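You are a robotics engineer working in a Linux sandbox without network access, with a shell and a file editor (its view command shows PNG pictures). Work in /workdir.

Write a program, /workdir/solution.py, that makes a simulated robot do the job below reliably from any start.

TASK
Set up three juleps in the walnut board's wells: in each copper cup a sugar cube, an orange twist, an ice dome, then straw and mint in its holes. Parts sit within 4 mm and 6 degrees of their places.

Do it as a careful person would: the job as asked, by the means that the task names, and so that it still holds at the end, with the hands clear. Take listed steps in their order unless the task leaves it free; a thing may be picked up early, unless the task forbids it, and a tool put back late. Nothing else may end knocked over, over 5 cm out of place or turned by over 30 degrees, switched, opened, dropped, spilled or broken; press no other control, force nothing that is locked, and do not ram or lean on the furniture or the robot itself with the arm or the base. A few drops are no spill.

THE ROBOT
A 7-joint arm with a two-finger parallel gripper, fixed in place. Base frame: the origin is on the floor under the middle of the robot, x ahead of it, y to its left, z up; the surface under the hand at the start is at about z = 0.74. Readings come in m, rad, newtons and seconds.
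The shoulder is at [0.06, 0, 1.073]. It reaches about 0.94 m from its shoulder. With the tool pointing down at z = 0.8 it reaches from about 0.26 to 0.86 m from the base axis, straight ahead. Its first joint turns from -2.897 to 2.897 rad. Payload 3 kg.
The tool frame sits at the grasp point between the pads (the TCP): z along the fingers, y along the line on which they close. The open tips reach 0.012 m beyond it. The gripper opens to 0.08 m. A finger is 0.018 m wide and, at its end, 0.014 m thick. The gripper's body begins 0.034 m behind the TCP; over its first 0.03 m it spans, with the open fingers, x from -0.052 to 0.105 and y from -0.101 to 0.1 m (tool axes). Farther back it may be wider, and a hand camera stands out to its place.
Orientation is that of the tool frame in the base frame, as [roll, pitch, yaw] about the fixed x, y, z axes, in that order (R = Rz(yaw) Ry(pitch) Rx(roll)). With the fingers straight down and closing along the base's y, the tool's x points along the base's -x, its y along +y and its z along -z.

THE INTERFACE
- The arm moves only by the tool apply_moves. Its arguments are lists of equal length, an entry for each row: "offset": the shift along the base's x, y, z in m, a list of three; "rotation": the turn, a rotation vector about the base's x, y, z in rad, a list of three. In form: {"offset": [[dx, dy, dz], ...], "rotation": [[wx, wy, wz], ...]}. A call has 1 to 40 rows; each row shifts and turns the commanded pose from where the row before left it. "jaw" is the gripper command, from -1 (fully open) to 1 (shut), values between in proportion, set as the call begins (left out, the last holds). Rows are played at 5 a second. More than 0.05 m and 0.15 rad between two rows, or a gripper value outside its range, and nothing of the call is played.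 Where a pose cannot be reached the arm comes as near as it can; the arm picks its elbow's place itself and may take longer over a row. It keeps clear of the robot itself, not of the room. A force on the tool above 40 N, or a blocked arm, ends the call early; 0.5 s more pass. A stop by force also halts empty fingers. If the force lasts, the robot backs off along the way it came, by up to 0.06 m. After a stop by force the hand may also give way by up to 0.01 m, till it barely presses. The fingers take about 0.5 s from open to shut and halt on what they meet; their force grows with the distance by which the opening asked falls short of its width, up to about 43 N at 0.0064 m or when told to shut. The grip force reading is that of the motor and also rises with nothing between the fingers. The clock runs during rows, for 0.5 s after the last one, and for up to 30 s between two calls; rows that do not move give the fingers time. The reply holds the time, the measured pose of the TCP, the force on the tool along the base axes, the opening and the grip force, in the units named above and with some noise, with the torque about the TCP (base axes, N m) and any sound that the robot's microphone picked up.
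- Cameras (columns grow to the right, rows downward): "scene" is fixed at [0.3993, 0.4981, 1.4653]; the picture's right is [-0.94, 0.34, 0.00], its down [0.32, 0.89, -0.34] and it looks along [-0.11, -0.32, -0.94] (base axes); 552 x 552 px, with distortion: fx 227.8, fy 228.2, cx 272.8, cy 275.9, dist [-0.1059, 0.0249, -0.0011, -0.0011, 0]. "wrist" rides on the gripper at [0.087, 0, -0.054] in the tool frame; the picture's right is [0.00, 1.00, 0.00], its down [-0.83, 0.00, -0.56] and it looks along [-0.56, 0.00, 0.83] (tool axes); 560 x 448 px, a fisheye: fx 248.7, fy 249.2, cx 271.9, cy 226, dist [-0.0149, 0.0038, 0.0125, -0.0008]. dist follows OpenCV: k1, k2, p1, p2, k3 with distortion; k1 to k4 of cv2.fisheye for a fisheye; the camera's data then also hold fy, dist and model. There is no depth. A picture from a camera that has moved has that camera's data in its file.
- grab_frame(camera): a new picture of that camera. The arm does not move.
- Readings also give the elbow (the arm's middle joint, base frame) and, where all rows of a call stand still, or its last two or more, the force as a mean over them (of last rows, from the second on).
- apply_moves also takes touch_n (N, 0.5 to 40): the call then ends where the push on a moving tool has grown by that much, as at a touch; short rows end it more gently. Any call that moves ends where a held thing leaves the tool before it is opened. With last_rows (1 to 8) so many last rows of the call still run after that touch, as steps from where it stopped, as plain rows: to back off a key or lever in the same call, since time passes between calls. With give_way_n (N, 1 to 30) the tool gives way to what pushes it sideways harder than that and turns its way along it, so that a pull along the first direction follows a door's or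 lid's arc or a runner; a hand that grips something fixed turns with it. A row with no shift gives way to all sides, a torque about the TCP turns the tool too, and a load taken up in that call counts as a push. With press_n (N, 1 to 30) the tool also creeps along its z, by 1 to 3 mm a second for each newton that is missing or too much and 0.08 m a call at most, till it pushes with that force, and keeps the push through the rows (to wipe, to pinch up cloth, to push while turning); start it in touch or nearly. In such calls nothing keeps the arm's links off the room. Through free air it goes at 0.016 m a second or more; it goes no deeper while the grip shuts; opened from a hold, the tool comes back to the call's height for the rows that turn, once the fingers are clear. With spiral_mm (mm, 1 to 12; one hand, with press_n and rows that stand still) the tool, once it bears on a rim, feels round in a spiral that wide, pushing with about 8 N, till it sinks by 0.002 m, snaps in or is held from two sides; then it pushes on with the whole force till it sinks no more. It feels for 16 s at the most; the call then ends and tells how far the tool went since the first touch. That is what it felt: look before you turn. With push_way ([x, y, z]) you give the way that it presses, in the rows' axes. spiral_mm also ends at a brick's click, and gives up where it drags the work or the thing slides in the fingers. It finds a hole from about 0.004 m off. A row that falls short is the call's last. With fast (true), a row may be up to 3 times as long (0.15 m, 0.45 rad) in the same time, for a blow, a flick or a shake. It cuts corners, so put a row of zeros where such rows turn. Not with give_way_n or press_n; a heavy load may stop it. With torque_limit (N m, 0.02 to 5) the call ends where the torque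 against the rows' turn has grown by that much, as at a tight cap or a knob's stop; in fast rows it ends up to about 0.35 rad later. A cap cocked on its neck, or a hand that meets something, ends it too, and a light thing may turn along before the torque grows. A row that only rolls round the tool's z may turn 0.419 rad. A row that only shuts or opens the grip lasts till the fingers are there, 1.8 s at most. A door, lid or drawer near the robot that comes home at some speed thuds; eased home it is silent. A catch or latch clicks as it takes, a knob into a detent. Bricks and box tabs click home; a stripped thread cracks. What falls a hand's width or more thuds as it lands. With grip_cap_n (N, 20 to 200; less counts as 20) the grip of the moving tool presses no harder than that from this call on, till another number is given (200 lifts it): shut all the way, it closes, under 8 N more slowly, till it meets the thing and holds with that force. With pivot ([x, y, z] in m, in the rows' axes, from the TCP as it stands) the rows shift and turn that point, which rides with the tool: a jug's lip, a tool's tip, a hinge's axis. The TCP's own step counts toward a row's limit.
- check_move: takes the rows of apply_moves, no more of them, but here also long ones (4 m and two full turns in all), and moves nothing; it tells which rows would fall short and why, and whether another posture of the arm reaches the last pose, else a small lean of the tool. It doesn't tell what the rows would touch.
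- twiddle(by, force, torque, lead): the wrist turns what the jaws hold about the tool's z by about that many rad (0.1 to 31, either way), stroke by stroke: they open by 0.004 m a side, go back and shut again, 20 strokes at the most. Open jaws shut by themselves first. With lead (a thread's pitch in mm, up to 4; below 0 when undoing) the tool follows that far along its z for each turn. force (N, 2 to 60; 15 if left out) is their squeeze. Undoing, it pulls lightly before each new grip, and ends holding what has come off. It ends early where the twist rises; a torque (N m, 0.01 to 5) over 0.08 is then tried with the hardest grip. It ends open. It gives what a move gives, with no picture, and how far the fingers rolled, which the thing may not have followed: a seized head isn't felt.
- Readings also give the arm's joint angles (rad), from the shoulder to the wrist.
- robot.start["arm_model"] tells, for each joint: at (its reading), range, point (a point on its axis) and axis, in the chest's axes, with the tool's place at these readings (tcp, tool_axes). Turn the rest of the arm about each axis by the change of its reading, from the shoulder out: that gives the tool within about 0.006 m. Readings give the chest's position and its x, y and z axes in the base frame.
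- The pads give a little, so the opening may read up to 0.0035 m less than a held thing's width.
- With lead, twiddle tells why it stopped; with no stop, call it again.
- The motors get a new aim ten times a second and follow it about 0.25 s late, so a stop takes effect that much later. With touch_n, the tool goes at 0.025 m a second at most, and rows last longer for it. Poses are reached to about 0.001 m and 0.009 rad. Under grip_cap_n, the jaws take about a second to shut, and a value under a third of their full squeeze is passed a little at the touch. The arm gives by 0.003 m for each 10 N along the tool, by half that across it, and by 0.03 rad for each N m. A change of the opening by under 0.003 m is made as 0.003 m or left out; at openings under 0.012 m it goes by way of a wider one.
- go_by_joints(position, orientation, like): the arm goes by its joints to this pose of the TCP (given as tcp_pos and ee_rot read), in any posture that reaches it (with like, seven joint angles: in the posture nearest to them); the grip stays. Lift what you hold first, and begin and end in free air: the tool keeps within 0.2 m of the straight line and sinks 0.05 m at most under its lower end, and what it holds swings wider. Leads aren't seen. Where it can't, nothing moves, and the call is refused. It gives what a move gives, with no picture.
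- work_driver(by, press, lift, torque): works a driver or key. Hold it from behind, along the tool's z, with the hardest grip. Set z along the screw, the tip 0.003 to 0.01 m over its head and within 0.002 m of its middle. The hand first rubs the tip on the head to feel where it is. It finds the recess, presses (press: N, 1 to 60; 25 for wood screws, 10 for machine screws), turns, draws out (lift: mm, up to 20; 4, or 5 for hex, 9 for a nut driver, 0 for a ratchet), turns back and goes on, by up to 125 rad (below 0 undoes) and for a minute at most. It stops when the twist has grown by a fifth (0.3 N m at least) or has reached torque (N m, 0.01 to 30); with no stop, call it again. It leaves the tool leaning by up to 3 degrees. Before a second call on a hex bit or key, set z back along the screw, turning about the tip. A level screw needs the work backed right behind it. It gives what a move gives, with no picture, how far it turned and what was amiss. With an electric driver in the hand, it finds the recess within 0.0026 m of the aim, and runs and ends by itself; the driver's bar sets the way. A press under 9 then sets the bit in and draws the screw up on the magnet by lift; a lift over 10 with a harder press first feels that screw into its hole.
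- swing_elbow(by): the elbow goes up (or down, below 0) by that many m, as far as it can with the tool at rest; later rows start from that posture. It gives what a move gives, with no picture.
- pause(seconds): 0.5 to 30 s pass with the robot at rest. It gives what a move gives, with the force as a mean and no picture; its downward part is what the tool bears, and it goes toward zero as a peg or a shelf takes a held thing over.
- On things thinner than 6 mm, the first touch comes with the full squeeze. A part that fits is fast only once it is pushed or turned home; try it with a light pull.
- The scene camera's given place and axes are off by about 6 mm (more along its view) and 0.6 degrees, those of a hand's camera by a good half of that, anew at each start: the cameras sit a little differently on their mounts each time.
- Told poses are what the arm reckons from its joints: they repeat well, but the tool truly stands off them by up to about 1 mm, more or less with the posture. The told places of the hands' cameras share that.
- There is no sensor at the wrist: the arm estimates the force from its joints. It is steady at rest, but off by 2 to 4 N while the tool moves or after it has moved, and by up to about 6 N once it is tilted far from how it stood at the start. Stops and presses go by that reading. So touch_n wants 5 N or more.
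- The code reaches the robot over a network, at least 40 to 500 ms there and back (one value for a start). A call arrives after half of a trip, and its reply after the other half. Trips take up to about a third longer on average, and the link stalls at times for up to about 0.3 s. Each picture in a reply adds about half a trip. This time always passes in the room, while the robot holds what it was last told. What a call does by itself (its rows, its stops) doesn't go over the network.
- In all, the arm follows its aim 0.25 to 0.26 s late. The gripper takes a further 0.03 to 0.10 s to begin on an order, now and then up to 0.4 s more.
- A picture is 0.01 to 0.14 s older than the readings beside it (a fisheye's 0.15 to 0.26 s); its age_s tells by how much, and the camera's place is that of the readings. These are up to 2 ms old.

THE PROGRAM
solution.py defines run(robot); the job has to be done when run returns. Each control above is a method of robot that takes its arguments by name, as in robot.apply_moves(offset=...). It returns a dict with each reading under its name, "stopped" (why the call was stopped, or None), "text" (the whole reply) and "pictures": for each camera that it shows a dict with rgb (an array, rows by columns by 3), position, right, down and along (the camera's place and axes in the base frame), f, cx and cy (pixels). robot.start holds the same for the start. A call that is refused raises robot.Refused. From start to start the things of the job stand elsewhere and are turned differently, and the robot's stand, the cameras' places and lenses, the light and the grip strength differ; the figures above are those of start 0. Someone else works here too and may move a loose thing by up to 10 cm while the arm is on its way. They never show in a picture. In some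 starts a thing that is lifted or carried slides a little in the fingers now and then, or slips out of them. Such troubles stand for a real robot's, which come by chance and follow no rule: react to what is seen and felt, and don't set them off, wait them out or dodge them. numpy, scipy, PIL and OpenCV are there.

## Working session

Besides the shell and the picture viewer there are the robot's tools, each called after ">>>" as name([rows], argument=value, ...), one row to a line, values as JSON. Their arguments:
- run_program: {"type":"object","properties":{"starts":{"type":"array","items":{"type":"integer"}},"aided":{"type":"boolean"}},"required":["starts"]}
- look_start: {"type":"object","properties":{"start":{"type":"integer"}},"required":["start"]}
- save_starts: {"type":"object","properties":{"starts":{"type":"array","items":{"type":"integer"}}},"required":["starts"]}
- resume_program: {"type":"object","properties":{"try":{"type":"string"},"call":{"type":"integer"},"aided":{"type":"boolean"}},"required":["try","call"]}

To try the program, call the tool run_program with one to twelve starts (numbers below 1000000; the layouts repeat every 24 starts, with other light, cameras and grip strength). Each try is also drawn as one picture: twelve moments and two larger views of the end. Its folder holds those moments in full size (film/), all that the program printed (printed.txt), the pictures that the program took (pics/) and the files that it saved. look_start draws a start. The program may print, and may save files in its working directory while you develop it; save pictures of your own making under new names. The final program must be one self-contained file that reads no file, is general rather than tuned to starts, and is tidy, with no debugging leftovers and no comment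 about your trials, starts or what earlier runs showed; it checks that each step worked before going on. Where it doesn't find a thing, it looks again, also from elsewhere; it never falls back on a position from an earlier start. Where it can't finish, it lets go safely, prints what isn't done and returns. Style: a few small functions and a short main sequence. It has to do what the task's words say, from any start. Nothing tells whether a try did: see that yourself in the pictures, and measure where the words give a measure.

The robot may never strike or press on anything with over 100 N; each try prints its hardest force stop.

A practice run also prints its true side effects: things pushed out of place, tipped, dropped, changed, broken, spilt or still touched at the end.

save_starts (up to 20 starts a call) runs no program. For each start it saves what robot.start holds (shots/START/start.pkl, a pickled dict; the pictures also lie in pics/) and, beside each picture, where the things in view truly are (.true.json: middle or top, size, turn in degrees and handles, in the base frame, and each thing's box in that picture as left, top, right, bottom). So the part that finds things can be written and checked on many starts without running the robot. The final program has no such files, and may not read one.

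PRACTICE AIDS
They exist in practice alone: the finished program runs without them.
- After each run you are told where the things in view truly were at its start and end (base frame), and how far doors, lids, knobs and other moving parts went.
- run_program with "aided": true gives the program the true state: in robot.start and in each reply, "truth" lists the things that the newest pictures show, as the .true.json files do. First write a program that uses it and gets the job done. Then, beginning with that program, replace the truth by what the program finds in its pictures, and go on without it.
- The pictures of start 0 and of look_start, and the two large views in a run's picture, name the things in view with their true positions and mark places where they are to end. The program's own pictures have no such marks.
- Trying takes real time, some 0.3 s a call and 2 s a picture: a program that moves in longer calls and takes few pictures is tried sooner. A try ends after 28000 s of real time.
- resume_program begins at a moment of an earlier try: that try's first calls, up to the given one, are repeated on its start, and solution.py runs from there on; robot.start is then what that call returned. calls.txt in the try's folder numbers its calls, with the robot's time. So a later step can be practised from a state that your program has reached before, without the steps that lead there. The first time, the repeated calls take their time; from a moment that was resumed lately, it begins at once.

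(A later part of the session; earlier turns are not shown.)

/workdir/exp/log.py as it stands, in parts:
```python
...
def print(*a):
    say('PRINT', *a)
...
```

```bash
cd /workdir && cat src/j_count.py src/k_job.py; cat exp/log.py lg.sh ed.py
```

```text
# ------------------------------------------------------------------ knowing the counter

class Counter:
    """The board, the parts that lie loose, and those that have been put in their places."""

    def __init__(self, hand, middle, far):
        self.hand, self.middle, self.far = hand, middle, far
        self.board, self.loose, self.placed = None, [], [{}, {}, {}]

    def things(self, *but):
        placed = [part for well in self.placed for part in well.values()]
        return [part for part in [self.board, *self.loose, *placed] if part not in but]

    def refresh(self):
        self.hand.relief.stand(self.things(self.hand.load))

    def host(self, kind, well):
        return self.board if kind is CUP else self.placed[well][(DOME if kind in (STRAW, MINT) else CUP).name]

    def seat(self, kind, well):
        host = self.host(kind, well)
        axes = turn((host if host.kind is DOME else self.board).yaw * UP)
        return Pose(host.foot + axes @ (np.array(kind.seat) + [(kind is CUP) * (well - 1) * WELL_PITCH, 0, 0]), axes)

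    def note(self, kind, pictures, middle, reach):
        """Replaces what was known of a kind's loose parts round a place by what the pictures show."""
        placed = [well[kind.name] for well in self.placed if kind.name in well]
        kept = [part for part in self.loose if part.kind is kind and apart(part.middle, middle) >= reach]
        seen = [part.face(self.far - np.pi / 2) if kind in (CUBE, DOME) else part
                for part in find(kind, pictures, middle, reach)
                if all(np.linalg.norm(part.middle - other.middle) > 0.015 for other in placed + kept)]
        self.loose = [part for part in self.loose if part.kind is not kind] + (seen + kept)[:3 - len(placed)]

    def sweep(self, shift=0.0):
        """Pictures of the whole working area, taken in rows."""
        far, left = heading(self.far), heading(self.far + np.pi / 2)
        rows = ((-0.21, np.linspace(0.32, -0.38, 11), 0.0), (-0.03, np.linspace(-0.38, 0.32, 11), 0.0),
                (0.1, np.linspace(0.26, -0.3, 9), np.pi))
        return [self.hand.look(self.middle + (depth + shift + 0.02 * (-1) ** k) * far + side * left + 1.07 * UP,
                               self.far + yaw, -0.25)
                for depth, sides, yaw in rows for k, side in enumerate(sides)]

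    def search(self, kinds, pictures):
        for kind in kinds:
            self.note(kind, pictures, self.middle - 0.1 * heading(self.far) - 0.03 * heading(self.far + np.pi / 2), 0.45)


def overview(hand, shift):
    """Frames from high over the counter, all round the front of the robot."""
    frames = []
    for azimuth, radius, yaw in ((-0.1, 0.42, 0), (0.15, 0.55, 0.7), (0.4, 0.45, 0), (0.6, 0.58, -0.7),
                                 (0.85, 0.45, 0), (1.05, 0.58, 0.7), (1.35, 0.45, 0)):
        lens = at_height(hand.joints.shoulder, 1.14) + (radius + shift) * heading(azimuth)
        hand.travel(hand.viewpoint(lens, azimuth + yaw, -0.15))
        frames.append(hand.frame())
    return frames


def survey(hand):
    """Measures the camera's mount, then finds the parts and all that stands round them."""
    for shift in (0.0, 0.06, -0.05):
        frames = overview(hand, shift)
        hand.white = white_of([frame[0] for frame in frames])
        pictures = [Picture(*frame, hand.mount, hand.white) for frame in frames]
        hand.mount = calibrate(pictures)
        domes = np.array([dome.foot for dome in find(DOME, pictures, np.array([0.45, 0.3, 0.0]), 0.55)[:3]])
        if len(domes) >= 2:
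            break
    else:
        raise Trouble("the ice domes are nowhere to be seen")
    middle = at_height(domes.mean(0), 0.0)
    row = np.linalg.svd((domes - domes.mean(0))[:, :2])[2][0]
    counter = Counter(hand, middle, bearing(middle) + wrap(bearing(row) + np.pi / 2 - bearing(middle), np.pi))
    for shift in (0.0, -0.05):
        pictures = counter.sweep(shift)
        boards = find(BOARD, pictures, middle - 0.12 * heading(counter.far), 0.4)
        if boards:
            break
    else:
        raise Trouble("the board is nowhere to be seen")
    counter.board = boards[0].face(counter.far - np.pi / 2)
    counter.search(KINDS[1:], pictures)
    hand.relief = Relief(surfaces(pictures), counter.things(), middle, heading(counter.far))
    return counter


# ------------------------------------------------------------------ taking a part

def plan(counter, part, seat, host=None):
    """The cost of taking a part to a seat, the grasp, and the turn of the seat that goes with it."""
    open_host = host if part.kind in (CUBE, TWIST, DOME) else None
    result = Planner(counter.hand.joints, counter.hand.relief).grasp(
        part, seat, counter.things(part), counter.things(part, open_host))
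    counter.refresh()
    return result


def choose(counter, poses, part):
    """The cost of the best of the tool's poses at a part, and that pose."""
    hand = counter.hand
    result = Planner(hand.joints, hand.relief.stand(counter.things(part))).best(poses, part.kind.opening)
    counter.refresh()
    return result


def look_closely(counter, part, yaw):
    """Measures a loose part from near by; raises Trouble if it isn't where it was."""
    hand, kind = counter.hand, part.kind
    hand.open(max(kind.opening, 0.05))
    pictures = hand.look_round(part.middle + 0.04 * UP * (kind in (CUP, DOME, STRAW)), yaw, 0.2 if kind is MINT else 0.16)
    seen = [other for other in find(kind, pictures, part.middle, 0.02)
            if np.linalg.norm(other.middle - part.middle) < 0.006 and other.way @ part.way > 0.99]
    if not seen:
        counter.note(kind, hand.look_round(at_height(part.middle, COUNTER), yaw, 0.28), part.middle, 0.16)
        raise Trouble(f"a {kind.name} has been moved")
    spin = turn_vector(seen[0].pose.R.T @ part.pose.R)[2]
    part.pose = seen[0].pose.spun(spin - wrap(spin, 2 * np.pi / kind.turns) * (kind.turns != ROUND))


def take(counter, part, grasp):
    hand, goal = counter.hand, part.pose @ grasp
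    hand.open(part.kind.opening)
    hand.travel(goal.backed(0.04))
    hand.snap()
    hand.go(goal, touch_n=6)
    hand.grip(part, grasp)
    counter.refresh()


def fetch(counter, part, grasp):
    """Looks at a loose part, grips it and lifts it."""
    hand = counter.hand
    look_closely(counter, part, hand.joints.split(part.pose @ grasp)[1])
    take(counter, part, grasp)
    hand.go(hand.aim.shifted(0.05 * UP), stride=0.02)
    hand.snap()


def lay_out(counter, stalk, seat):
    """Lays a stalk that is hard to get at on the bare counter, so that it can be taken from there to its seat."""
    hand = counter.hand
    cost, pose = choose(counter, crown_grasps(stalk), stalk)
    if cost == np.inf:
        raise Trouble("a mint stalk is out of reach")
    grasp = stalk.pose.inverse() @ pose
    for spot, yaw in product(hand.relief.open_spots()[:12], ALL_ROUND[::3]):
        way = unit(heading(yaw) + 0.11 * UP)
        laid = Part(MINT, spot)
        laid.pose = Pose(spot + 0.003 * UP - 0.07 * heading(yaw),
                         turn(swing(unit(at_height(stalk.way, 0.0)), heading(yaw))) @ turn(swing(stalk.way, unit(unit(at_height(stalk.way, 0.0)) + 0.11 * UP))) @ stalk.pose.R)
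        if (hand.relief.fine(laid.pose(skin(MINT, 0.004)) + 0.005 * UP) < 0.1
                and choose(counter, [laid.pose @ grasp], stalk)[0] < 1.0 and plan(counter, laid, seat)[0] < 1.2):
            break
    else:
        raise Trouble("there is no room to lay a mint stalk out")
    fetch(counter, stalk, grasp)
    goal = laid.pose @ hand.held.inverse()
    goal = goal.shifted(UP * max(COUNTER + 0.003 - tips(goal)[:, 2].min(), 0.002))
    hand.travel(goal.shifted(0.03 * UP))
    hand.snap()
    hand.feel(goal)
    hand.release()
    counter.note(MINT, hand.look_round(stalk.middle, hand.joints.split(hand.aim)[1], 0.22), stalk.middle, 0.06)
    counter.refresh()


# ------------------------------------------------------------------ putting a part in its place

def over(hand, seat, height):
    """The tool's pose that holds its load this high over where it is let go."""
    return release_pose(hand.load.kind, seat, hand.held.inverse()).shifted(height * UP)


def set_in(hand, seat):
    """Lowers a cup into its well, or a dome into its cup."""
    height = 0.014 if hand.load.kind is CUP else 0.048
    hand.travel(over(hand, seat, height + 0.012))
    hand.snap()
    hand.go(over(hand, seat, height))
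    hand.settle(seat)
    hand.feel(hand.aim.shifted(-height * UP))
    hand.snap()
    if hand.pose.p[2] - over(hand, seat, 0.0).p[2] > 0.004:
        raise Trouble(f"a {hand.load.kind.name} caught on a rim")


def drop_in(hand, seat):
    """Holds a cube or twist just over its cup, so level that it won't tumble as it lands."""
    hand.travel(over(hand, seat, 0.02))
    hand.snap()
    hand.go(over(hand, seat, 0.009))
    hand.level(over(hand, seat, 0.0).R)
    hand.feel(hand.aim.shifted(over(hand, seat, 0.0).p - hand.pose.p))
    hand.snap()


def thread_in(hand, seat):
    """Feeds a straw or stalk into its hole, having measured how it hangs from the fingers."""
    kind = hand.load.kind
    for attempt in range(4):
        height = seat.p[2] + HOLE_DEPTH + 0.008 - (over(hand, seat, 0.0) @ hand.held).p[2]
        hand.travel(over(hand, seat, height + 0.01))
        for _ in range(2):
            stick = fit_held(hand.snap(), kind, hand.pose @ hand.held)
            if stick.quality < 0.6:
                raise Trouble(f"a {kind.name} doesn't hang as it should")
            hand.held = hand.pose.inverse() @ stick.pose
            seat = Pose(seat.p, turn(swing(stick.way, UP)) @ stick.pose.R)
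            hand.go(over(hand, seat, height))
        hand.settle(seat)
        hand.snap()
        hand.feel(hand.aim.shifted(-height * UP))
        hand.snap()
        if hand.pose.p[2] - over(hand, seat, 0.0).p[2] < 0.008:
            return
        hand.held = hand.held.shifted((seat.p[2] + HOLE_DEPTH - (hand.pose @ hand.held).p[2]) * hand.held.R[:, 2])
        hand.go(hand.aim.shifted(0.018 * UP))
    raise Trouble(f"a {kind.name} doesn't find its hole")


def stand_up(counter, stalk, seat, side):
    """Takes a stalk by its leaves, and leans it from the middle of its hole's floor on one flat wall."""
    hand = counter.hand
    sides = [stalk.pose @ grasp_on(MINT, 0.0, bearing(seat.R[:, 0]) - stalk.yaw + yaw) for yaw in (0.0, np.pi)]
    cost, pose = choose(counter, sides, stalk)
    if cost == np.inf:
        raise Trouble("there is no room to stand a mint stalk up")
    take(counter, stalk, stalk.pose.inverse() @ pose)
    now = hand.pose @ hand.held
    goal = Pose(seat.p, turn(swing(now.R[:, 2], unit(seat.R @ (HOLE_DEPTH * UP + 0.0023 * heading(side))))) @ now.R)
    hand.go(hand.aim.shifted(0.003 * UP), (goal @ hand.held.inverse()).shifted(0.003 * UP), stride=0.004)
    hand.settle(goal)
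    hand.go(hand.aim.shifted(UP * (seat.p[2] - (hand.pose @ hand.held).p[2])))
    hand.snap()
    hand.release()


def inspect(counter, kind, well):
    """The part as it stands at its seat, or None."""
    hand, seat = counter.hand, counter.seat(kind, well)
    hand.open(max(hand.width, 0.06))
    if kind in (STRAW, MINT):
        yaws = counter.board.yaw + np.array([0.25, 0.75, 1.25, 1.75]) * np.pi
        yaws = sorted(yaws, key=lambda yaw: wrap(yaw - hand.joints.azimuth(seat.p) - 0.8))
        stick = fit_planted(kind, [hand.look(seat.p + 0.195 * UP - 0.1 * heading(yaw), yaw, 0.3) for yaw in yaws], seat.p)
        return stick if stick.quality > 0.6 else None
    if kind in (CUBE, TWIST):
        floor = counter.host(kind, well).pose(0.015 * UP)
        return fit_in_cup(kind, hand.look_round(floor, counter.board.yaw + np.pi / 2, 0.14, 0.06), seat)
    pictures = hand.look_round(seat(kind.outline[-1][0] * UP), hand.joints.split(hand.aim)[1], 0.14)
    return next(iter(find(kind, pictures, seat.p, 0.025, floor=seat.p[2])), None)


def error(part, seat):
    """How far a part is from its seat, as a share of the 4 mm and 6 degrees that are allowed."""
    turned = 0.0 if part.kind.turns == ROUND else wrap(part.yaw - bearing(seat.R[:, 0]), 2 * np.pi / part.kind.turns)
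    return max(apart(part.foot, seat.p) / 0.004, apart(part.middle, seat.p) / 0.004,
               np.hypot(turned, np.arccos(min(part.way[2], 1.0))) / np.radians(6))


def bring(counter, kind, well):
    """Takes the handiest loose part of a kind to its seat at a well."""
    hand, seat = counter.hand, counter.seat(kind, well)
    plans = [(*plan(counter, part, seat, counter.host(kind, well)), part) for part in counter.loose if part.kind is kind]
    if not plans:
        counter.search([kind], counter.sweep(-0.03))
        raise Trouble(f"a {kind.name} had to be looked for")
    cost, grasp, spin, part = min(plans, key=lambda option: option[0])
    if kind is MINT and cost > 3.5:
        lay_out(counter, min((option[3] for option in plans), key=lambda stalk: choose(counter, crown_grasps(stalk), stalk)[0]), seat)
        return
    if grasp is None:
        raise Trouble(f"a {kind.name} is out of reach")
    fetch(counter, part, grasp)
    (set_in if kind in (CUP, DOME) else drop_in if kind in (CUBE, TWIST) else thread_in)(hand, seat.spun(spin))
    hand.release()
    counter.loose.remove(part)
    part.pose = seat
    counter.placed[well][kind.name] = part
    counter.refresh()


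def check(counter, kind, well):
    """Looks at a part that has been put in, and sets it right; tells whether it is in its place."""
    part, seat = counter.placed[well][kind.name], counter.seat(kind, well)
    for attempt in range(10):
        seen = inspect(counter, kind, well)
        if not seen:
            return False
        if kind is not TWIST:
            part.pose = seen.face(counter.board.yaw).pose if kind is DOME else seen.pose
        counter.refresh()
        if kind is not MINT or error(seen, seat) < (0.83 if attempt < 6 else 0.96):
            return error(seen, seat) < 1.0
        stand_up(counter, part, seat, (np.pi, -np.pi / 2, np.pi / 2)[attempt % 3])
    return False


def recover(counter, kind):
    hand = counter.hand
    if hand.load:
        part, hand.load = hand.load, None
        hand.snap()
        hand.open(0.08)
        hand.move(hand.aim.backed(0.04))
        counter.note(kind, hand.look_round(at_height(hand.pose.p, COUNTER), hand.joints.split(hand.aim)[1], 0.3), hand.pose.p, 0.2)
    counter.refresh()


def fit(counter, kind, well):
    """Brings a part of a kind to its place at a well; tells whether it is there."""
    for _ in range(6):
        try:
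            if kind.name not in counter.placed[well]:
                bring(counter, kind, well)
            if kind.name in counter.placed[well]:
                return check(counter, kind, well)
        except Trouble as trouble:
            print(trouble)
            recover(counter, kind)
    return False


def run(robot):
    hand = Hand(robot)
    counter = survey(hand)
    steps = list(product((CUP, CUBE, TWIST, DOME), (2, 1, 0))) + [(kind, well) for well in (2, 1, 0) for kind in (STRAW, MINT)]
    for kind, well in steps:
        try:
            if not fit(counter, kind, well):
                print(f"not done: the {kind.name} of julep {well + 1}")
        except KeyError:
            print("no host")
    hand.travel(Pose(at_height(counter.board.foot, 1.1), facing(counter.far)))
    hand.snap()


# ---------------------------------------------------------------- development log
import pickle, sys, traceback, time
np.set_printoptions(linewidth=200, suppress=True, precision=1)
LOG = dict(frames=[], events=[], calls=[], tag=[], truth={})
_out = open('log.txt', 'w')
def say(*a):
    _print('%4d %6.1f' % (len(LOG['calls']), LOG['calls'][-1]['time_s'] if LOG['calls'] else 0), *a, file=_out, flush=True)
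_print = print
def print(*a):
    say('PRINT', *a)
NAMES = {'copper cup': 'cup', 'sugar cube': 'cube', 'orange twist': 'twist', 'ice dome': 'dome', 'straw': 'straw', 'mint stalk': 'mint', 'walnut board': 'board'}
def true_of(part, at=None):
    at = part.middle if at is None else at
    T = [t for t in LOG.get('T', []) if NAMES[part.kind.name] in t['name'] and 'block' not in t['name']]
    return min(T, key=lambda t: np.linalg.norm(t['centre'] - at), default=None)
def versus(part):
    t = true_of(part)
    if t is None: return 'no truth'
    return 'true-est %s yaw %.0f tilt %d' % ((t['centre'] - part.middle) * 1e3, np.degrees(wrap(np.radians(t['yaw']) - part.yaw, 2 * np.pi / part.kind.turns)), t['tilt'])
class Spy:
    def __init__(s, robot): s.r = robot; s.start = robot.start; s.Refused = robot.Refused
    def __getattr__(s, name):
        f = getattr(s.r, name)
        def call(**k):
            r = f(**k)
            LOG['calls'].append({**{q: r.get(q) for q in ('time_s', 'tcp_pos', 'ee_rot', 'contact_force', 'grip_width', 'finger_force', 'stopped', 'joint angles', 'sound')}, 'name': name, 'tag': '/'.join(LOG['tag'])})
            if r.get('time_s') is None: LOG['calls'][-1]['time_s'] = LOG['calls'][-2]['time_s']
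            if name == 'grab_frame': LOG['T'] = r.get('truth', [])
            if r.get('stopped'): say('STOP', '/'.join(LOG['tag']), r['stopped'][:150], r.get('contact_force'), r.get('tcp_pos'))
            if r.get('sound'): say('SOUND', r['sound'])
            return r
        return call
def traced(name, after=None, owner=None):
    f = getattr(owner, name) if owner else globals()[name]
    def g(*a, **k):
        LOG['tag'].append(name)
        try: r = f(*a, **k)
        finally: LOG['tag'].pop()
        if after: after(r, *a, **k)
        return r
    setattr(owner, name, g) if owner else globals().__setitem__(name, g)
def _frame(r, hand):
    rec = dict(call=len(LOG['calls']), p=hand.pose.p, R=hand.pose.R, width=hand.width, tag='/'.join(LOG['tag']), truth=LOG['T'], step=LOG.get('step'),
               load=hand.load and hand.load.kind.name, held=hand.load and tuple(hand.held), cam={k: v for k, v in r[0].items() if k != 'rgb'})
    LOG['frames'].append(rec); LOG['mount'], LOG['white'] = hand.mount, hand.white
    if hand.load:
        q = Part(hand.load.kind, [0, 0, 0]); q.pose = hand.pose @ hand.held; t = true_of(q)
        if t: say('   held', rec['tag'], 'off', (t['centre'] - q.middle) @ hand.pose.R * 1e3, 'tilt %d/%.0f' % (t['tilt'], np.degrees(np.arccos(min(q.way[2], 1)))), 'yaw %.0f' % np.degrees(wrap(np.radians(t['yaw']) - q.yaw, 2 * np.pi / q.kind.turns)), 'w %.1f f %.1f' % (hand.width * 1e3, hand.squeeze), 'level', turn_vector(q.pose.R @ turn(-q.yaw * UP))[:2] * 1e3 if q.way[2] > 0.99 else '')
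def _inspect(r, counter, kind, well):
    seat = counter.seat(kind, well); q = Part(kind, seat.p, bearing(seat.R[:, 0]))
    say('   inspect', kind.name, well, 'TRUE vs seat:', versus(q), '| seen', r and ('foot %s mid %s yaw %.1f tilt %.1f q %.2f' % ((r.foot - seat.p) @ seat.R * 1e3, (r.middle - q.middle) @ seat.R * 1e3, np.degrees(wrap(r.yaw - q.yaw, 2 * np.pi / kind.turns)), np.degrees(np.arccos(r.way[2])), r.quality)))
    LOG['events'].append(('inspect', len(LOG['frames']), kind.name, well, tuple(seat), true_of(q)))
def _survey(c, hand):
    say('survey mount', hand.mount * 1e3, [(NAMES[k.name], sum(p.kind is k for p in c.loose)) for k in KINDS[1:]], 'board %.0f' % np.degrees(wrap(c.board.yaw - c.far + np.pi / 2)))
    LOG['counter'] = c
traced('frame', _frame, Hand)
traced('survey', _survey)
traced('inspect', _inspect)
traced('look_closely', lambda r, c, part, *a: say('   close', versus(part)))
traced('plan', lambda r, c, part, *a, **k: say('   plan', part.middle * 1e3, '%.1f' % r[0], '' if r[1] is None else 'tilt %.2f' % np.arccos(-r[1].R[2, 2])))
def _level(r, h, axes): say('   level', (h.pose.R[:, 2] - axes[:, 2]) * 1e3, (told_axes(LOG['frames'][-1]['cam']).T @ tool_from_camera(h.sights)[0])[:, 2] * 1e3 - axes[:, 2] * 1e3)
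traced('level', _level, Hand)
traced('settle', lambda r, h, goal, *a: say('   settle', (goal.p - (h.pose @ h.held).p)[:2] * 1e3), Hand)
traced('pinch_lightly', lambda r, h, *a: say('   pinch', r, h.width, h.squeeze), Hand)
traced('grip', None, Hand)
traced('fit_held', lambda r, pic, kind, pose: say('   fit_held q %.2f' % r.quality, 'moved', (r.foot - pose.p) @ pic.tool.R * 1e3, versus(r)))
traced('lay_out', lambda r, *a: say('   laid out'))
for _n in ('take', 'fetch', 'set_in', 'drop_in', 'thread_in', 'stand_up', 'recover'): traced(_n)
_fit = fit
def fit(counter, kind, well):
    LOG['step'] = (kind.name, well); say('FIT', kind.name, well); return _fit(counter, kind, well)
_run = run
def run(robot):
    t = time.time()
    try: _run(Spy(robot))
    except Exception: say(traceback.format_exc()); _print('CRASH')
    say('END real %.0f' % (time.time() - t))
    c = LOG.pop('counter', None)
    if c: LOG.update(middle=c.middle, far=c.far, fixed=c.hand.relief.fixed)
    LOG['sights'] = c and c.hand.sights
    LOG['start'] = {k: v for k, v in robot.start.items() if k != 'pictures'}
    pickle.dump(LOG, open('log.pkl', 'wb'))
#!/bin/bash
# usage: lg.sh run_dir [from-pattern] [to-pattern]
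sed -e 's/stopped in row \([0-9]*\): the force on the tool changed.*as the tool got/touch r\1/; s/; the commanded pose is now the measured one//; s/TRUE vs seat: true-est/T/; s/true-est/t-e/; s/  */ /g; s/\[ /[/g' runs/$1/log.txt | awk '{$2="";print}' | awk '{k=$0; sub(/^[0-9]+ +/,"",k); if(k!=p)print; p=k}' | cut -c1-170
def sub(f,a,b,n=1):
    f='/workdir/src/'+f if '/' not in f else f
    s=open(f).read(); assert a in s,(f,a); open(f,'w').write(s.replace(a,b,n))
def cut(f,a,b,new=''):
    f='/workdir/src/'+f if '/' not in f else f
    s=open(f).read(); i=s.index(a); j=s.index(b,i+1) if b else len(s); open(f,'w').write(s[:i]+new+s[j:])
```

```bash
cd /workdir && ls runs | tr '\n' ' '; ls toy; cat exp/l3.py exp/h.py exp/d1.py; cat dev.py
```

```text
003_start12 004_start17 005_start17 006_start22 007_start11 008_start24 008_start28 008_start30 009_start25 009_start26 009_start27 009_start29 009_start31 009_start32 009_start33 009_start34 009_start35 009_start36 009_start37 010_start38 010_start39 010_start40 010_start41 010_start42 010_start43 010_start44 010_start45 010_start46 010_start47 011_start3 012_start6 013_start3 014_start0 014_start10 014_start18 014_start22 014_start23 014_start5 014_start7 014_start8 015_start18 016_start18 017_start18 018_start18 019_start51 019_start57 019_start64 019_start70 020_start16 021_start17 022_start17 023_start17 024_start17 025_start17 026_start17 027_start48 027_start65 028_start48 029_start48 030_start48 031_start48 032_start48 033_start11 033_start17 033_start8 034_start48 035_start17 036_start1 036_start2 036_start48 036_start5 037_start1 037_start11 037_start2 037_start48 038_start29 038_start48 039_start72 039_start73 039_start74 039_start75 039_start76 039_start77 039_start78 039_start79 039_start80 039_start81 039_start82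 039_start83 040_start48 040_start78 041_start17 drop.py

import pickle,time
np.set_printoptions(linewidth=200,suppress=True,precision=1)
class Rig:
    def __init__(s,robot):
        s.robot=robot; s.a=Arm(robot); s.T={}; s.pairs=[]; s.rng=np.random.default_rng(0); s.truth=robot.start['truth']; s.out=[]
    def pic(s):
        r=s.robot.grab_frame(camera='wrist'); f=r['pictures']['wrist']; s.now=r['truth']
        C=Rotation.from_matrix(np.array([f['right'],f['down'],f['along']]).T).as_matrix()
        s.pairs.append((s.a.pose.R,C)); return C
    def fit(s):
        M=Rotation.from_matrix([T.T@C for T,C in s.pairs]).mean().as_matrix()
        d=np.array([turn_vector(T@M@C.T) for T,C in s.pairs])
        x=np.linalg.lstsq(np.vstack([np.c_[T,np.eye(3)] for T,C in s.pairs]),d.ravel(),rcond=1e-2)[0]
        s.M=M.T@turn(x[:3]); s.delta=x[3:]
    def cal(s):
        for k in range(16):
            s.a.move(Pose(np.array([0.45,0.25,1.0]),facing(-1.2+k*0.3)@turn(s.rng.uniform(-0.05,0.05,3))),); s.a.move(s.a.aim); s.pic()
        s.fit(); print('delta',s.delta*1e3,'M',turn_vector(s.M)*1e3)
    def fine(s): return s.pic()@s.M
    def level(s,R,policy,tol=0.0004,most=70):
        a=s.a; n=0; goal=Pose(a.aim.p,turn(s.delta)@R); az=a.joints.azimuth(a.aim.p); A=turn(az*UP); e=np.zeros(3)
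        for k in range(most):
            size=s.rng.uniform(0.012,0.022)*s.rng.choice([-1,1])
            if policy==0: w=size*A[:,np.argmax(np.abs(e@A)[:2])]
            if policy==1: w=size*heading(bearing(e))
            if policy==2: w=size*np.eye(3)[np.argmax(np.abs(e)[:2])]
            goal=Pose(goal.p,turn(-0.12*e)@goal.R)
            a.move(Pose(goal.p,turn(w)@goal.R),goal)
            e=turn_vector(turn(-s.delta)@a.pose.R@R.T)*[1,1,0]
            if np.linalg.norm(e)<tol+0.0006:
                n+=1; e=turn_vector(s.fine()@R.T)*[1,1,0]
            s.out.append((policy,k,w@A,e@A))
            if np.linalg.norm(e)<tol: break
        return k+1,n
def run(robot):
    s=Rig(robot); s.cal(); out=open('log.txt','w')
    for p,yaw in (([0.55,0.05,0.86],0.1),([0.35,0.5,0.86],0.3),([0.5,0.33,0.86],2.2),([0.3,0.45,0.86],1.0)):
        res={0:[],1:[],2:[]}
        for rep in range(3):
            for policy in res:
                s.a.move(Pose(np.array(p)+0.15*UP,facing(yaw)@turn(s.rng.uniform(-0.06,0.06,3))))
                res[policy].append(s.level(facing(yaw),policy))
        print(p,yaw,res,file=out,flush=True)
    pickle.dump(s.out,open('out.pkl','wb'))

import pickle
np.set_printoptions(linewidth=200,suppress=True,precision=1)
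MODEL={'at': [-0.09425, -0.4304, -0.02548, 2.53771, -0.01169, 1.03481, -0.11153], 'range': [[-2.86234, 2.86234], [-1.72788, 1.72788], [-2.86234, 2.86234], [0.10472, 3.03687], [-2.86234, 2.86234], [-0.57596, 3.12414], [-3.64774, 2.07694]], 'point': [[0.06, 0.0, 0.0], [0.06, 0.0, 0.0], [-0.0713, 0.0124, 0.2872], [0.0031, 0.0033, 0.3216], [0.3729, -0.039, 0.1962], [0.3729, -0.039, 0.1962], [0.4603, -0.0487, 0.0891]], 'axis': [[0.0, 0.0, 1.0], [0.094, 0.9956, 0.0], [-0.4154, 0.0392, 0.9088], [0.1171, 0.9931, 0.0107], [0.8541, -0.0952, -0.5113], [0.1112, 0.9938, 0.0006], [-0.0006, 0.0006, -1.0]], 'slides': [False, False, False, False, False, False, False], 'tcp': [0.4603, -0.0487, -0.0109], 'tool_axes': [[-1.0, -0.0001, 0.0006], [-0.0001, 1.0, 0.0006], [-0.0006, 0.0006, -1.0]]}
def resumed(robot):
    keep=robot.start['ee_rot']; robot.start['arm_model']=MODEL; robot.start['ee_rot']=[3.141,0,-3.141]
    h=Hand(robot); robot.start['ee_rot']=keep; h.read(robot.start); h.aim=h.pose
    return h
def truth_near(robot,name,p):
    T=[t for t in robot.grab_frame(camera='wrist')['truth'] if name in t['name'] and apart(t['centre'],p)<0.03]
    return T[0] if T else None

import pickle,time
np.set_printoptions(linewidth=200,suppress=True,precision=1)
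class Rig:
    def __init__(s,robot):
        s.robot=robot; s.a=Arm(robot); s.T={}; s.pairs=[]; s.rng=np.random.default_rng(0); s.truth=robot.start['truth']; s.out=[]
    def pic(s):
        r=s.robot.grab_frame(camera='wrist'); f=r['pictures']['wrist']; s.now=r['truth']
        C=Rotation.from_matrix(np.array([f['right'],f['down'],f['along']]).T).as_matrix()
        s.pairs.append((s.a.pose.R,C)); return C
    def fit(s):
        M=Rotation.from_matrix([T.T@C for T,C in s.pairs]).mean().as_matrix()
        d=np.array([turn_vector(T@M@C.T) for T,C in s.pairs])
        x=np.linalg.lstsq(np.vstack([np.c_[T,np.eye(3)] for T,C in s.pairs]),d.ravel(),rcond=1e-2)[0]
        s.M=M.T@turn(x[:3]); s.delta=x[3:]
    def cal(s):
        for k in range(16):
            s.a.move(Pose(np.array([0.45,0.25,1.0]),facing(-1.2+k*0.3)@turn(s.rng.uniform(-0.05,0.05,3))),); s.a.move(s.a.aim); s.pic()
        s.fit(); print('delta',s.delta*1e3,'M',turn_vector(s.M)*1e3)
    def fine(s): return s.pic()@s.M
    def level(s,R,tol,most=80):
        a=s.a; n=0; goal=Pose(a.aim.p,turn(s.delta)@R)
        for k in range(most):
            w=0.03*heading(s.rng.uniform(0,6.3))
            a.move(Pose(goal.p,turn(w)@goal.R),goal)
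            rough=turn_vector(a.pose.R@goal.R.T)[:2]
            if np.hypot(*rough)<tol+0.0012:
                n+=1; e=turn_vector(R.T@s.fine())
                if np.hypot(*e[:2])<tol: break
        return k+1,n,e*1e3
    def drop(s,kind,t,cup,off,tol):
        a=s.a; c=np.array(t['centre']); yaw=np.radians(t['yaw'])+np.pi/2
        az=a.joints.azimuth(c); yaw=az+wrap(yaw-az-0.5,np.pi)+0.5
        G=Pose(at_height(c,COUNTER+FLOOR+kind.grip),facing(yaw))
        a.open(kind.opening); a.move(Pose(at_height(a.aim.p,0.95),a.aim.R),Pose(at_height(G.p,0.95),G.R),G.shifted(0.02*UP)); a.move(G,stride=0.01); a.move(a.aim)
        R0=s.fine(); a.open(kind.pinch); a.move(a.aim); R1=s.fine()
        pitch=turn_vector(facing(yaw).T@R1)[1]
        spot=np.array(cup['centre'])+off*heading(yaw)
        E=Pose(at_height(spot,COUNTER+CUP_HEIGHT+FINGERTIP+0.002),facing(yaw)@turn([0,pitch,0]))
        a.move(Pose(at_height(a.aim.p,0.95),a.aim.R),Pose(at_height(E.p,0.95),a.aim.R),Pose(E.p+0.02*UP,a.aim.R)); a.move(Pose(E.p,a.aim.R),stride=0.01)
        k,n,e=s.level(E.R,tol); at=a.pose.p
        a.open(kind.width+0.005); e2=turn_vector(E.R.T@s.fine())*1e3
        a.move(a.aim.shifted(0.1*UP-0.08*heading(yaw))); s.pic()
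        u=min((q for q in s.now if q['name']==t['name']),key=lambda q:np.linalg.norm(np.array(q['centre'])-at_height(spot,0.75)))
        print(kind.name[:6],'pick',turn_vector(facing(yaw).T@R0)[:2]*1e3,turn_vector(facing(yaw).T@R1)[:2]*1e3,'tries',k,n,'err',e[:2],e2[:2],'delta',(s.delta@E.R)[:2]*1e3,
              '=> off',(np.array(u['centre'])-at_height(at,0.7515))@E.R*1e3,'yaw',round(np.degrees(wrap(np.radians(u['yaw']-t['yaw'])))),'tilt',u['tilt'],flush=True)
def run(robot):
    t0=time.time(); s=Rig(robot); s.cal()
    of=lambda n:[t for t in s.truth if n in t['name']]
    cups=[c for c in of('julep cup') if s.a.joints.solve(Pose(at_height(c['centre'],0.95),facing(s.a.joints.azimuth(np.array(c['centre']))))) is not None]
    for kind,name,off in ((CUBE,'cube',-0.009),(TWIST,'twist',0.0095)):
        for t,cup in zip(of(name),cups):
            s.drop(kind,t,cup,off,0.0006); s.fit()
    print('real',time.time()-t0,time.time()%10000)
import glob,pickle,time,sys
exec(''.join(open(f).read() for f in sorted(glob.glob('/workdir/src/*.py'))))
COUNTER=0.74
def loadset(s,mount=None):
    d=pickle.load(open(f'/workdir/data/s{s}.pkl','rb'))
    if mount is None:
        try: mount=pickle.load(open('/workdir/data/mounts.pkl','rb'))[s]
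        except Exception: mount=np.zeros(6)
    white=white_of([v['pic'] for v in d['views']])
    P=[Picture(v['pic'],Pose(v['p'],v['R']),v['width'],mount,white) for v in d['views']]
    return P,d
def truth(d,name): return [t for t in d['truth'] if name in t['name']]
def save(f,im): cv2.imwrite('/workdir/v/'+f,np.clip(im,0,255).astype(np.uint8)[...,::-1] if im.ndim==3 else np.clip(im,0,255).astype(np.uint8))
def tile(ims,cols):
    ims=list(ims)
    while len(ims)%cols: ims.append(np.zeros_like(ims[0]))
    return np.vstack([np.hstack(ims[i:i+cols]) for i in range(0,len(ims),cols)])
np.set_printoptions(linewidth=170,suppress=True,precision=2)
class Run:
    def __init__(s,name):
        s.dir=glob.glob(f'/workdir/runs/{name}*')[0] if '_' not in name else '/workdir/runs/'+name
        s.L=pickle.load(open(s.dir+'/log.pkl','rb')); s.F=s.L['frames']
        names=sorted(glob.glob(s.dir+'/pics/*_wrist.png'),key=lambda n:int(n.split('/')[-1].split('_')[0]))[1:]
        for f,n in zip(s.F,names): f['file']=n
    def rgb(s,f): return cv2.imread(f['file'])[...,::-1]
    def pic(s,f): return Picture({**f['cam'],'rgb':s.rgb(f)},Pose(f['p'],f['R']),f['width'],s.L['mount'],s.L['white'])
    def sel(s,tag=None,kind=None,well=None): return [f for f in s.F if (tag is None or f['tag']==tag) and (kind is None or f['step'] and kind in f['step'][0]) and (well is None or f['step'] and f['step'][1]==well)]
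def label(im,t):
    im=np.ascontiguousarray(im).astype(np.uint8); cv2.putText(im,str(t),(3,13),0,0.45,(255,255,0),1); return im
NM={'cup':CUP,'cube':CUBE,'twist':TWIST,'dome':DOME,'straw':STRAW,'mint':MINT,'board':BOARD}
def true_part(t):
    k=next((k for n,k in NM.items() if n in t['name'] and 'block' not in t['name']),None)
    if k is None: return None
    return Part(k,np.array(t['centre'])-UP*(k.outline[-1][0]/2 if k.outline else 0.011),np.radians(t['yaw']))
def relief_of(r):
    rel=Relief.__new__(Relief); rel.grid=Grid(r.L['middle'],0.8,0.002); rel.fixed=r.L['fixed']; return rel
import os
def scene(s):
    f=f'/workdir/data/scene{s}.pkl'
    if os.path.exists(f): d=pickle.load(open(f,'rb'))
    else:
        r=Run(sorted(os.path.basename(os.path.dirname(x)) for x in glob.glob(f'/workdir/runs/*_start{s}/log.pkl'))[-1])
        P=[r.pic(f) for f in r.F if not f['step']][-31:]; o,n=r.L['middle'],r.L['far']; mid=o-0.1*heading(n)-0.03*heading(n+np.pi/2)
        parts=[(k.name,f.pose.p,f.pose.R) for k in KINDS for f in find(k,P,mid,0.45)[:3]]
        d=dict(o=o,n=n,parts=parts,points=surfaces(P),start=r.L['start']); pickle.dump(d,open(f,'wb'))
    parts=[]
    for name,p,R in d['parts']:
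        q=Part([k for k in KINDS if k.name==name][0],p); q.pose=Pose(p,R); parts.append(q)
    return d,parts
```

```bash
cd /workdir && grep -h "inspect sugar cube\|inspect orange twist" runs/*/log.txt | sed -e 's/  */ /g; s/TRUE vs seat: true-est//' | cut -d' ' -f4- | cut -d'|' -f1 | sort | head -120
```

```text
inspect orange twist 0  [-0.6 1.3 0.8] yaw 2 tilt 0 
inspect orange twist 0  [-1.2 0.3 0.1] yaw 0 tilt 0 
inspect orange twist 0  [0.1 0.3 0.2] yaw 4 tilt 0 
inspect orange twist 1  [-0.6 2.8 2.7] yaw -171 tilt 34 
inspect orange twist 1  [-1. -0.7 0.5] yaw 0 tilt 0 
inspect orange twist 1  [-1. 1.7 1. ] yaw -3 tilt 0 
inspect orange twist 1  [-1.1 2.8 15.5] yaw -168 tilt 60 
inspect orange twist 2  [ -3.2 -15.8 0.4] yaw 76 tilt 120 
inspect orange twist 2  [ 4.7 -12.7 5.2] yaw -6 tilt 90 
inspect orange twist 2  [0.5 0.4 1.1] yaw -2 tilt 0 
inspect sugar cube 0  [ 0.1 -0.2 -0.4] yaw -1 tilt 0 
inspect sugar cube 0  [-0.7 3.3 -0.3] yaw -0 tilt 0 
inspect sugar cube 0  [-0.8 0. 0.3] yaw 0 tilt 0 
inspect sugar cube 0  [-1. -3.3 -0.4] yaw 20 tilt 0 
inspect sugar cube 1  [ -0.2 -18.7 -0.2] yaw -20 tilt 0 
inspect sugar cube 1  [ 0.1 -0.6 0. ] yaw 0 tilt 0 
inspect sugar cube 1  [ 0.3 -0.8 0.5] yaw -2 tilt 0 
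inspect sugar cube 1  [0.2 0.5 0.6] yaw 0 tilt 0 
inspect sugar cube 1  [13.1 13.7 0. ] yaw -0 tilt 0 
inspect sugar cube 1  [2.6 1.7 1.2] yaw 1 tilt 0 
inspect sugar cube 2  [ 0.9 12.3 -0.1] yaw -42 tilt 0 
inspect sugar cube 2  [ 1.9 16.2 5.7] yaw -16 tilt 138 
inspect sugar cube 2  [-0.3 0.3 -0.8] yaw 0 tilt 0 
inspect sugar cube 2  [-0.6 0.2 -0. ] yaw 0 tilt 0 
inspect sugar cube 2  [-1.3 7.3 0.6] yaw 5 tilt 0 
orange twist 0  [-0.9 -0.1 0.8] yaw 0 tilt 0 
orange twist 1  [ 0.3 -0.2 15.3] yaw -1 tilt 0 
orange twist 1  [0.1 0.5 1.1] yaw 0 tilt 0 
orange twist 2  [ 0.2 -0.2 -0.3] yaw 0 tilt 0 
orange twist 2  [ 0.9 0.2 -0. ] yaw -0 tilt 0 
orange twist 2  [-0.7 -0.8 0.5] yaw -4 tilt 0 
sugar cube 2  [ 0.4 0.7 -0.5] yaw -0 tilt 0 
```

```bash
cd /workdir && grep -h "=> off" runs/*/printed.txt | sed -e 's/  */ /g' | cut -c1-170 | head -70; cat toy/drop.py | head -60; python3 -c "import mujoco" 
```

```text
sugar pick [1.7 1.8] [1.7 1.8] tries 1 1 err [0.4 0.2] [ 0.6 -0.1] delta [ 1. -0.6] => off [-0.1 -0.2 0.5] yaw 0 tilt 0
sugar pick [-1.8 -1.6] [-1.8 -1.5] tries 80 14 err [ 0.4 -0.5] [-1.7 -2.4] delta [ 1.1 -0.3] => off [ 29.9 114.2 0.5] yaw -7 tilt 0
sugar pick [-2.8 0.9] [-3. 0.8] tries 12 3 err [0.1 0.3] [0.4 0.3] delta [ 1.2 -0.2] => off [ 1.5 -0.3 0.5] yaw 0 tilt 0
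orange pick [-8.7 -0.4] [-1.9 -3.3] tries 36 5 err [ 0.4 -0.3] [ 0.2 -0.3] delta [ 1. -0.6] => off [-160.4 -393.7 1. ] yaw 0 tilt 0
orange pick [ -8.2 -10.5] [ -2.2 -14.9] tries 9 7 err [0.2 0.4] [0.1 0.3] delta [ 1.1 -0.5] => off [ -74.9 -298.7 1.6] yaw -6 tilt 0
orange pick [-7.5 -6. ] [ 2. -10.7] tries 2 1 err [-0.2 -0.6] [-0.1 -0.6] delta [ 1.1 -0.4] => off [ 86.1 -460.1 -0.4] yaw -12 tilt 0
sugar pick [-4.8 -1.4] [-4.8 -1.5] tries 59 20 err [-0.2 -0.3] [-0.1 -0.3] delta [-0.3 -0.2] => off [1.6 0.3 0.5] yaw 0 tilt 0
sugar pick [-0.1 2.8] [-0.1 2.8] tries 30 10 err [0.1 0. ] [-0.1 -0.1] delta [ 0.1 -0.2] => off [ 1.2 -0.1 0.5] yaw 0 tilt 0
sugar pick [-2.8 2.4] [-2.8 2.4] tries 9 2 err [-0.1 -0.5] [-0.2 -0.5] delta [ 0.1 -0.1] => off [-9.4 -7.7 0.5] yaw -77 tilt 180
orange pick [ 8.4 -1. ] [ 10.2 -11.9] tries 3 1 err [ 0. -0.] [0.3 0.1] delta [ 0.1 -0.2] => off [ -48.2 -462.9 1.1] yaw 12 tilt 0
orange pick [-2.8 0.1] [-2.9 0.1] tries 80 4 err [ 1.9 -1.7] [-3. -3.2] delta [ 0.1 -0.2] => off [ 78.7 -1. -187.5] yaw 0 tilt 0
orange pick [-5.8 -8.7] [ -4.8 -11.8] tries 70 8 err [ 0.3 -0.4] [ 0.1 -0.8] delta [ 0.1 -0.2] => off [ -3.2 -203.9 -1.5] yaw -93 tilt 115
sugar pick [-1.7 -1.5] [-1.9 -1.4] tries 80 18 err [-0.6 -0.4] [-2.4 -2.9] delta [ 1.3 -0.4] => off [-5.1 -4.3 0.5] yaw -4 tilt 0
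sugar pick [-2.1 -2.6] [-2.3 -2.5] tries 80 12 err [-0.9 1.6] [ 0.8 -4.5] delta [ 1.3 -0.1] => off [-14.1 0.3 0.5] yaw 0 tilt 0
sugar pick [-7.2 -1.5] [ 1.3 -2.5] tries 47 8 err [-0.4 0.1] [-0.4 0.1] delta [ 1.3 -0. ] => off [ 0. -0.1 0.5] yaw 0 tilt 0
orange pick [10.2 -7.9] [ 6.6 -13.2] tries 73 26 err [ 0. -0.5] [ 0. -0.6] delta [ 1.2 -0.4] => off [-192.1 -344.9 3. ] yaw 2 tilt 0
orange pick [15. -9.1] [ 12.6 -10.8] tries 43 10 err [-0.3 -0.1] [-0.1 0.1] delta [ 1.3 -0.4] => off [ -46.9 -347.7 1. ] yaw -4 tilt 0
orange pick [12.7 -4.5] [12.2 -5.5] tries 26 4 err [-0.4 0.1] [-0.4 0. ] delta [ 1.3 -0.3] => off [ 123.7 -505.7 -0.2] yaw 0 tilt 0
import mujoco,numpy as np,itertools
from scipy.spatial.transform import Rotation as Ro
def model(dt,solref,floor,multi,cone):
    g={'cyl':'<geom type="cylinder" size="0.025 0.002" pos="0 0 0.002" mass="0.04"/>','box':'<geom type="box" size="0.025 0.025 0.002" pos="0 0 0.002" mass="0.04"/>'}[floor]
    return mujoco.MjModel.from_xml_string(f'''<mujoco><option timestep="{dt}" cone="{cone}" impratio="10" integrator="implicitfast"><flag multiccd="{multi}"/></option>
<default><geom solref="{solref} 1" solimp="0.95 0.99 0.001" friction="0.8 0.005 0.0001" condim="4"/></default>
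<worldbody><geom type="box" size="1 1 0.02" pos="0 0 -0.02"/><body><freejoint/>{g}</body><body pos="0.009 0 0.1"><freejoint/><geom type="box" size="0.0075 0.0075 0.0075" mass="0.004"/></body></worldbody></mujoco>''')
rng=np.random.default_rng(0)
for dt,solref,floor,multi in [(0.002,0.004,'cyl','enable'),(0.002,0.01,'cyl','enable'),(0.001,0.004,'cyl','enable'),(0.002,0.004,'box','enable'),(0.002,0.01,'box','enable'),(0.002,0.004,'cyl','disable')]:
    m=model(dt,solref,floor,multi,'elliptic'); row=[]
    for tilt in (0,0.5,1,2,3,4,6,10,20):
        ok=0
        for k in range(30):
            d=mujoco.MjData(m); a=rng.uniform(0,6.28); d.qpos[9]=0.1+rng.uniform(0,0.003)
            d.qpos[10:14]=np.roll(Ro.from_rotvec(np.array([np.cos(a),np.sin(a),0])*tilt*1e-3).as_quat(),1)
            mujoco.mj_step(m,d,int(0.6/dt))
            ok+= np.hypot(d.qpos[7]-0.009,d.qpos[8])<0.003 and 2*np.arccos(min(1,abs(d.qpos[10])))<0.09
        row.append(int(ok))
    print(dt,solref,floor,multi,row)
```

View /workdir/start0/pics/000_scene.png

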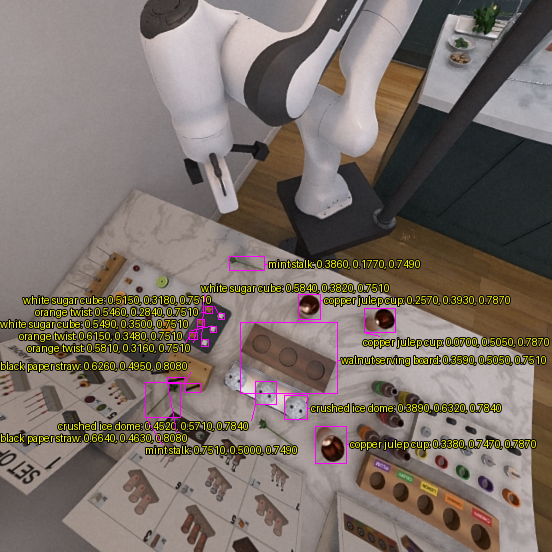

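```bash
cd /workdir && time python3 toy/drop.py; python3 -c "import mujoco; print(mujoco.__version__)"; cat shots/0/pics/*scene*.true.json 2>/dev/null | head -c 1500; ls shots | tr '\n' ' '
```

```text
0.002 0.004 cyl enable [30, 30, 30, 20, 2, 6, 7, 7, 10]
0.002 0.01 cyl enable [30, 30, 30, 30, 30, 30, 30, 30, 30]
0.001 0.004 cyl enable [30, 30, 30, 30, 30, 30, 30, 30, 30]
0.002 0.004 box enable [30, 30, 30, 30, 30, 30, 30, 30, 30]
0.002 0.01 box enable [30, 30, 30, 30, 30, 30, 30, 30, 30]
0.002 0.004 cyl disable [22, 19, 26, 26, 25, 17, 18, 20, 22]
3.10.0
{"time_s": 0.0, "things": [{"name": "walnut serving board", "centre": [0.359, 0.505, 0.751], "size": [0.27, 0.095, 0.022], "yaw": -45.0, "tilt": 0, "foot_top_z": [0.74, 0.762], "box": [240, 322, 337, 393]}, {"name": "copper julep cup", "centre": [0.257, 0.393, 0.787], "size": [0.06, 0.06, 0.095], "yaw": 1.0, "tilt": 0, "foot_top_z": [0.74, 0.835], "box": [298, 294, 320, 319]}, {"name": "white sugar cube", "centre": [0.515, 0.318, 0.751], "size": [0.015, 0.015, 0.015], "yaw": -47.0, "tilt": 0, "foot_top_z": [0.744, 0.759], "box": [218, 313, 224, 319]}, {"name": "orange twist", "centre": [0.546, 0.284, 0.751], "size": [0.024, 0.016, 0.014], "yaw": -53.0, "tilt": 0, "foot_top_z": [0.744, 0.758], "box": [205, 306, 212, 313]}, {"name": "crushed ice dome", "centre": [0.389, 0.632, 0.784], "size": [0.058, 0.058, 0.08], "yaw": -44.0, "tilt": 0, "foot_top_z": [0.744, 0.823], "box": [284, 395, 307, 419]}, {"name": "black paper straw", "centre": [0.626, 0.495, 0.808], "size": [0.007, 0.007, 0.125], "yaw": -40.0, "tilt": 0, "foot_top_z": [0.746, 0.871], "box": [185, 383, 200, 392]}, {"name": "mint stalk", "centre": [0.386, 0.177, 0.749], "size": [0.033, 0.031, 0.124], "yaw": 53.0, "tilt": 83, "foot_top_z": [0.726, 0.772], "box":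 [229, 256, 264, 270]}, {"name": "copper julep cup", "centre": [0.07, 0.505, 0.787], "size": [0.06, 0.06, 0.095], "yaw": -133.0, "tilt": 0, "foot_top_z": [0.74, 0.835], "box": [364, 308, 395, 332]}, {"name": "white sugar cube", "centre": [0.549, 0.35, 0.751], "siz0 1 10 11 12 13 14 15 16 17 18 19 2 20 21 22 23 3 4 5 6 7 8 9 
real	0m7.093s
user	0m7.236s
sys	0m0.036s
```

```bash
cd /workdir && cat > toy/drop2.py <<'E'
import mujoco,numpy as np,sys
from scipy.spatial.transform import Rotation as Ro
def model(dt=0.002,solref=0.004,mu=0.8,cone='elliptic',imp=10,mass=0.004):
    walls=''.join(f'<geom type="box" size="0.001 0.0055 0.0475" pos="{0.027*np.cos(a)} {0.027*np.sin(a)} 0.0475" quat="{" ".join(map(str,np.roll((Ro.from_rotvec([0,0,a])*Ro.from_rotvec([0,0.042,0])).as_quat(),1)))}" mass="0.004"/>' for a in np.arange(16)*np.pi/8)
    return mujoco.MjModel.from_xml_string(f'''<mujoco><option timestep="{dt}" cone="{cone}" impratio="{imp}" integrator="implicitfast"><flag multiccd="enable"/></option>
<default><geom solref="{solref} 1" solimp="0.95 0.99 0.001" friction="{mu} 0.005 0.0001" condim="4"/></default>
<worldbody><geom type="box" size="1 1 0.02" pos="0 0 -0.02"/><body><freejoint/><geom type="cylinder" size="0.025 0.002" pos="0 0 0.002" mass="0.03"/>{walls}</body><body pos="0.009 0 0.1"><freejoint/><geom type="box" size="0.0075 0.0075 0.0075" mass="{mass}"/></body></worldbody></mujoco>''')
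def drop(m,tv,h,x=0.009):
    d=mujoco.MjData(m); d.qpos[7]=x; d.qpos[9]=h
    d.qpos[10:14]=np.roll(Ro.from_rotvec(tv).as_quat(),1)
    mujoco.mj_step(m,d,int(0.6/m.opt.timestep))
    R=Ro.from_quat(np.roll(d.qpos[10:14],-1)).as_matrix()
    return d.qpos[7]-x-d.qpos[0],d.qpos[8]-d.qpos[1],np.degrees(np.arctan2(R[1,0],R[0,0])),np.degrees(np.arccos(np.clip(R[2,2],-1,1)))
if __name__=='__main__':
  rng=np.random.default_rng(0)
  for mu in (0.5,0.8,1.0):
    m=model(mu=mu); row=[]
    for tilt in (1,2,3,5,10,20,50,100,200,300):
        o=np.array([drop(m,np.array([np.cos(a),np.sin(a),0])*tilt*1e-3,0.098+rng.uniform(0,0.003)) for a in rng.uniform(0,6.28,40)])
        row.append('%d:%d/%d'%(tilt,((np.hypot(o[:,0],o[:,1])<0.0035)&(abs(o[:,2])<5)&(o[:,3]<5)).sum(),(o[:,3]>5).sum()))
    print(mu,*row)
E
time python3 toy/drop2.py
```

```text
0.5 1:40/0 2:17/0 3:10/29 5:11/21 10:5/18 20:7/20 50:16/16 100:33/2 200:3/29 300:0/21
0.8 1:40/0 2:29/10 3:9/30 5:12/26 10:21/17 20:28/7 50:29/7 100:32/6 200:4/27 300:0/31
1.0 1:40/0 2:28/8 3:12/26 5:13/24 10:19/16 20:20/17 50:34/3 100:37/2 200:15/22 300:4/27
real	0m13.601s
user	0m13.755s
sys	0m0.036s
```

```bash
cd /workdir && cat > toy/drop3.py <<'E'
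from drop2 import *
rng=np.random.default_rng(0)
for kw in (dict(mu=0.8),dict(mu=1.0,imp=1,cone='pyramidal'),dict(mu=0.6,solref=0.005)):
    m=model(**kw); print(kw)
    for a in (0,10,22,45):
        row=[]
        for tilt in (5,20,40,60,80,100,120,140,170):
            o=np.array([drop(m,np.array([np.cos(np.radians(a)),np.sin(np.radians(a)),0])*tilt*1e-3+rng.normal(0,0.003,3),h) for h in 0.098+np.arange(20)*0.00013])
            row.append('%d:%2d/%2d'%(tilt,((np.hypot(o[:,0],o[:,1])<0.0035)&(abs(o[:,2])<5)&(o[:,3]<5)).sum(),(o[:,3]>5).sum()))
        print(a,*row)
E
cd toy && time python3 drop3.py
```

```text
{'mu': 0.8}
0 5: 9/10 20: 5/12 40: 6/13 60:11/ 9 80: 7/11 100: 3/16 120: 2/18 140: 2/18 170: 2/18
10 5: 5/13 20:10/ 7 40:10/ 2 60:17/ 0 80:16/ 0 100:11/ 7 120: 2/17 140: 0/19 170: 0/20
22 5: 6/10 20:15/ 2 40:15/ 0 60:16/ 0 80:19/ 0 100:14/ 5 120: 2/14 140: 0/20 170: 0/20
45 5: 9/10 20:15/ 2 40:19/ 0 60:20/ 0 80:20/ 0 100:20/ 0 120:19/ 1 140:17/ 2 170:13/ 0
{'mu': 1.0, 'imp': 1, 'cone': 'pyramidal'}
0 5: 4/16 20: 7/ 8 40: 6/12 60: 7/10 80: 9/ 9 100: 5/13 120: 2/14 140: 3/16 170: 4/14
10 5: 7/11 20:10/ 7 40: 9/ 4 60:13/ 1 80:13/ 0 100: 6/ 3 120: 2/12 140: 0/19 170: 0/20
22 5: 8/ 9 20:13/ 3 40:17/ 1 60:18/ 0 80:14/ 0 100: 9/ 1 120: 2/ 8 140: 3/17 170: 0/20
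45 5: 8/ 9 20:14/ 3 40:15/ 0 60:19/ 0 80:18/ 0 100:20/ 0 120:20/ 0 140:10/ 2 170: 6/ 3
{'mu': 0.6, 'solref': 0.005}
0 5:16/ 0 20:15/ 0 40:10/ 3 60:12/ 0 80:19/ 0 100:17/ 0 120: 9/ 9 140: 5/13 170: 7/11
10 5:16/ 0 20:15/ 0 40: 7/ 0 60:10/ 0 80:19/ 0 100:16/ 0 120: 2/11 140: 3/12 170: 0/ 8
22 5:15/ 1 20:14/ 0 40: 8/ 0 60:14/ 0 80:19/ 0 100:19/ 0 120:10/ 5 140: 3/ 8 170: 0/ 5
45 5:14/ 0 20:17/ 0 40:17/ 0 60:19/ 1 80:20/ 0 100:20/ 0 120:20/ 0 140:20/ 0 170:19/ 1
real	0m29.656s
user	0m29.838s
sys	0m0.020s
```

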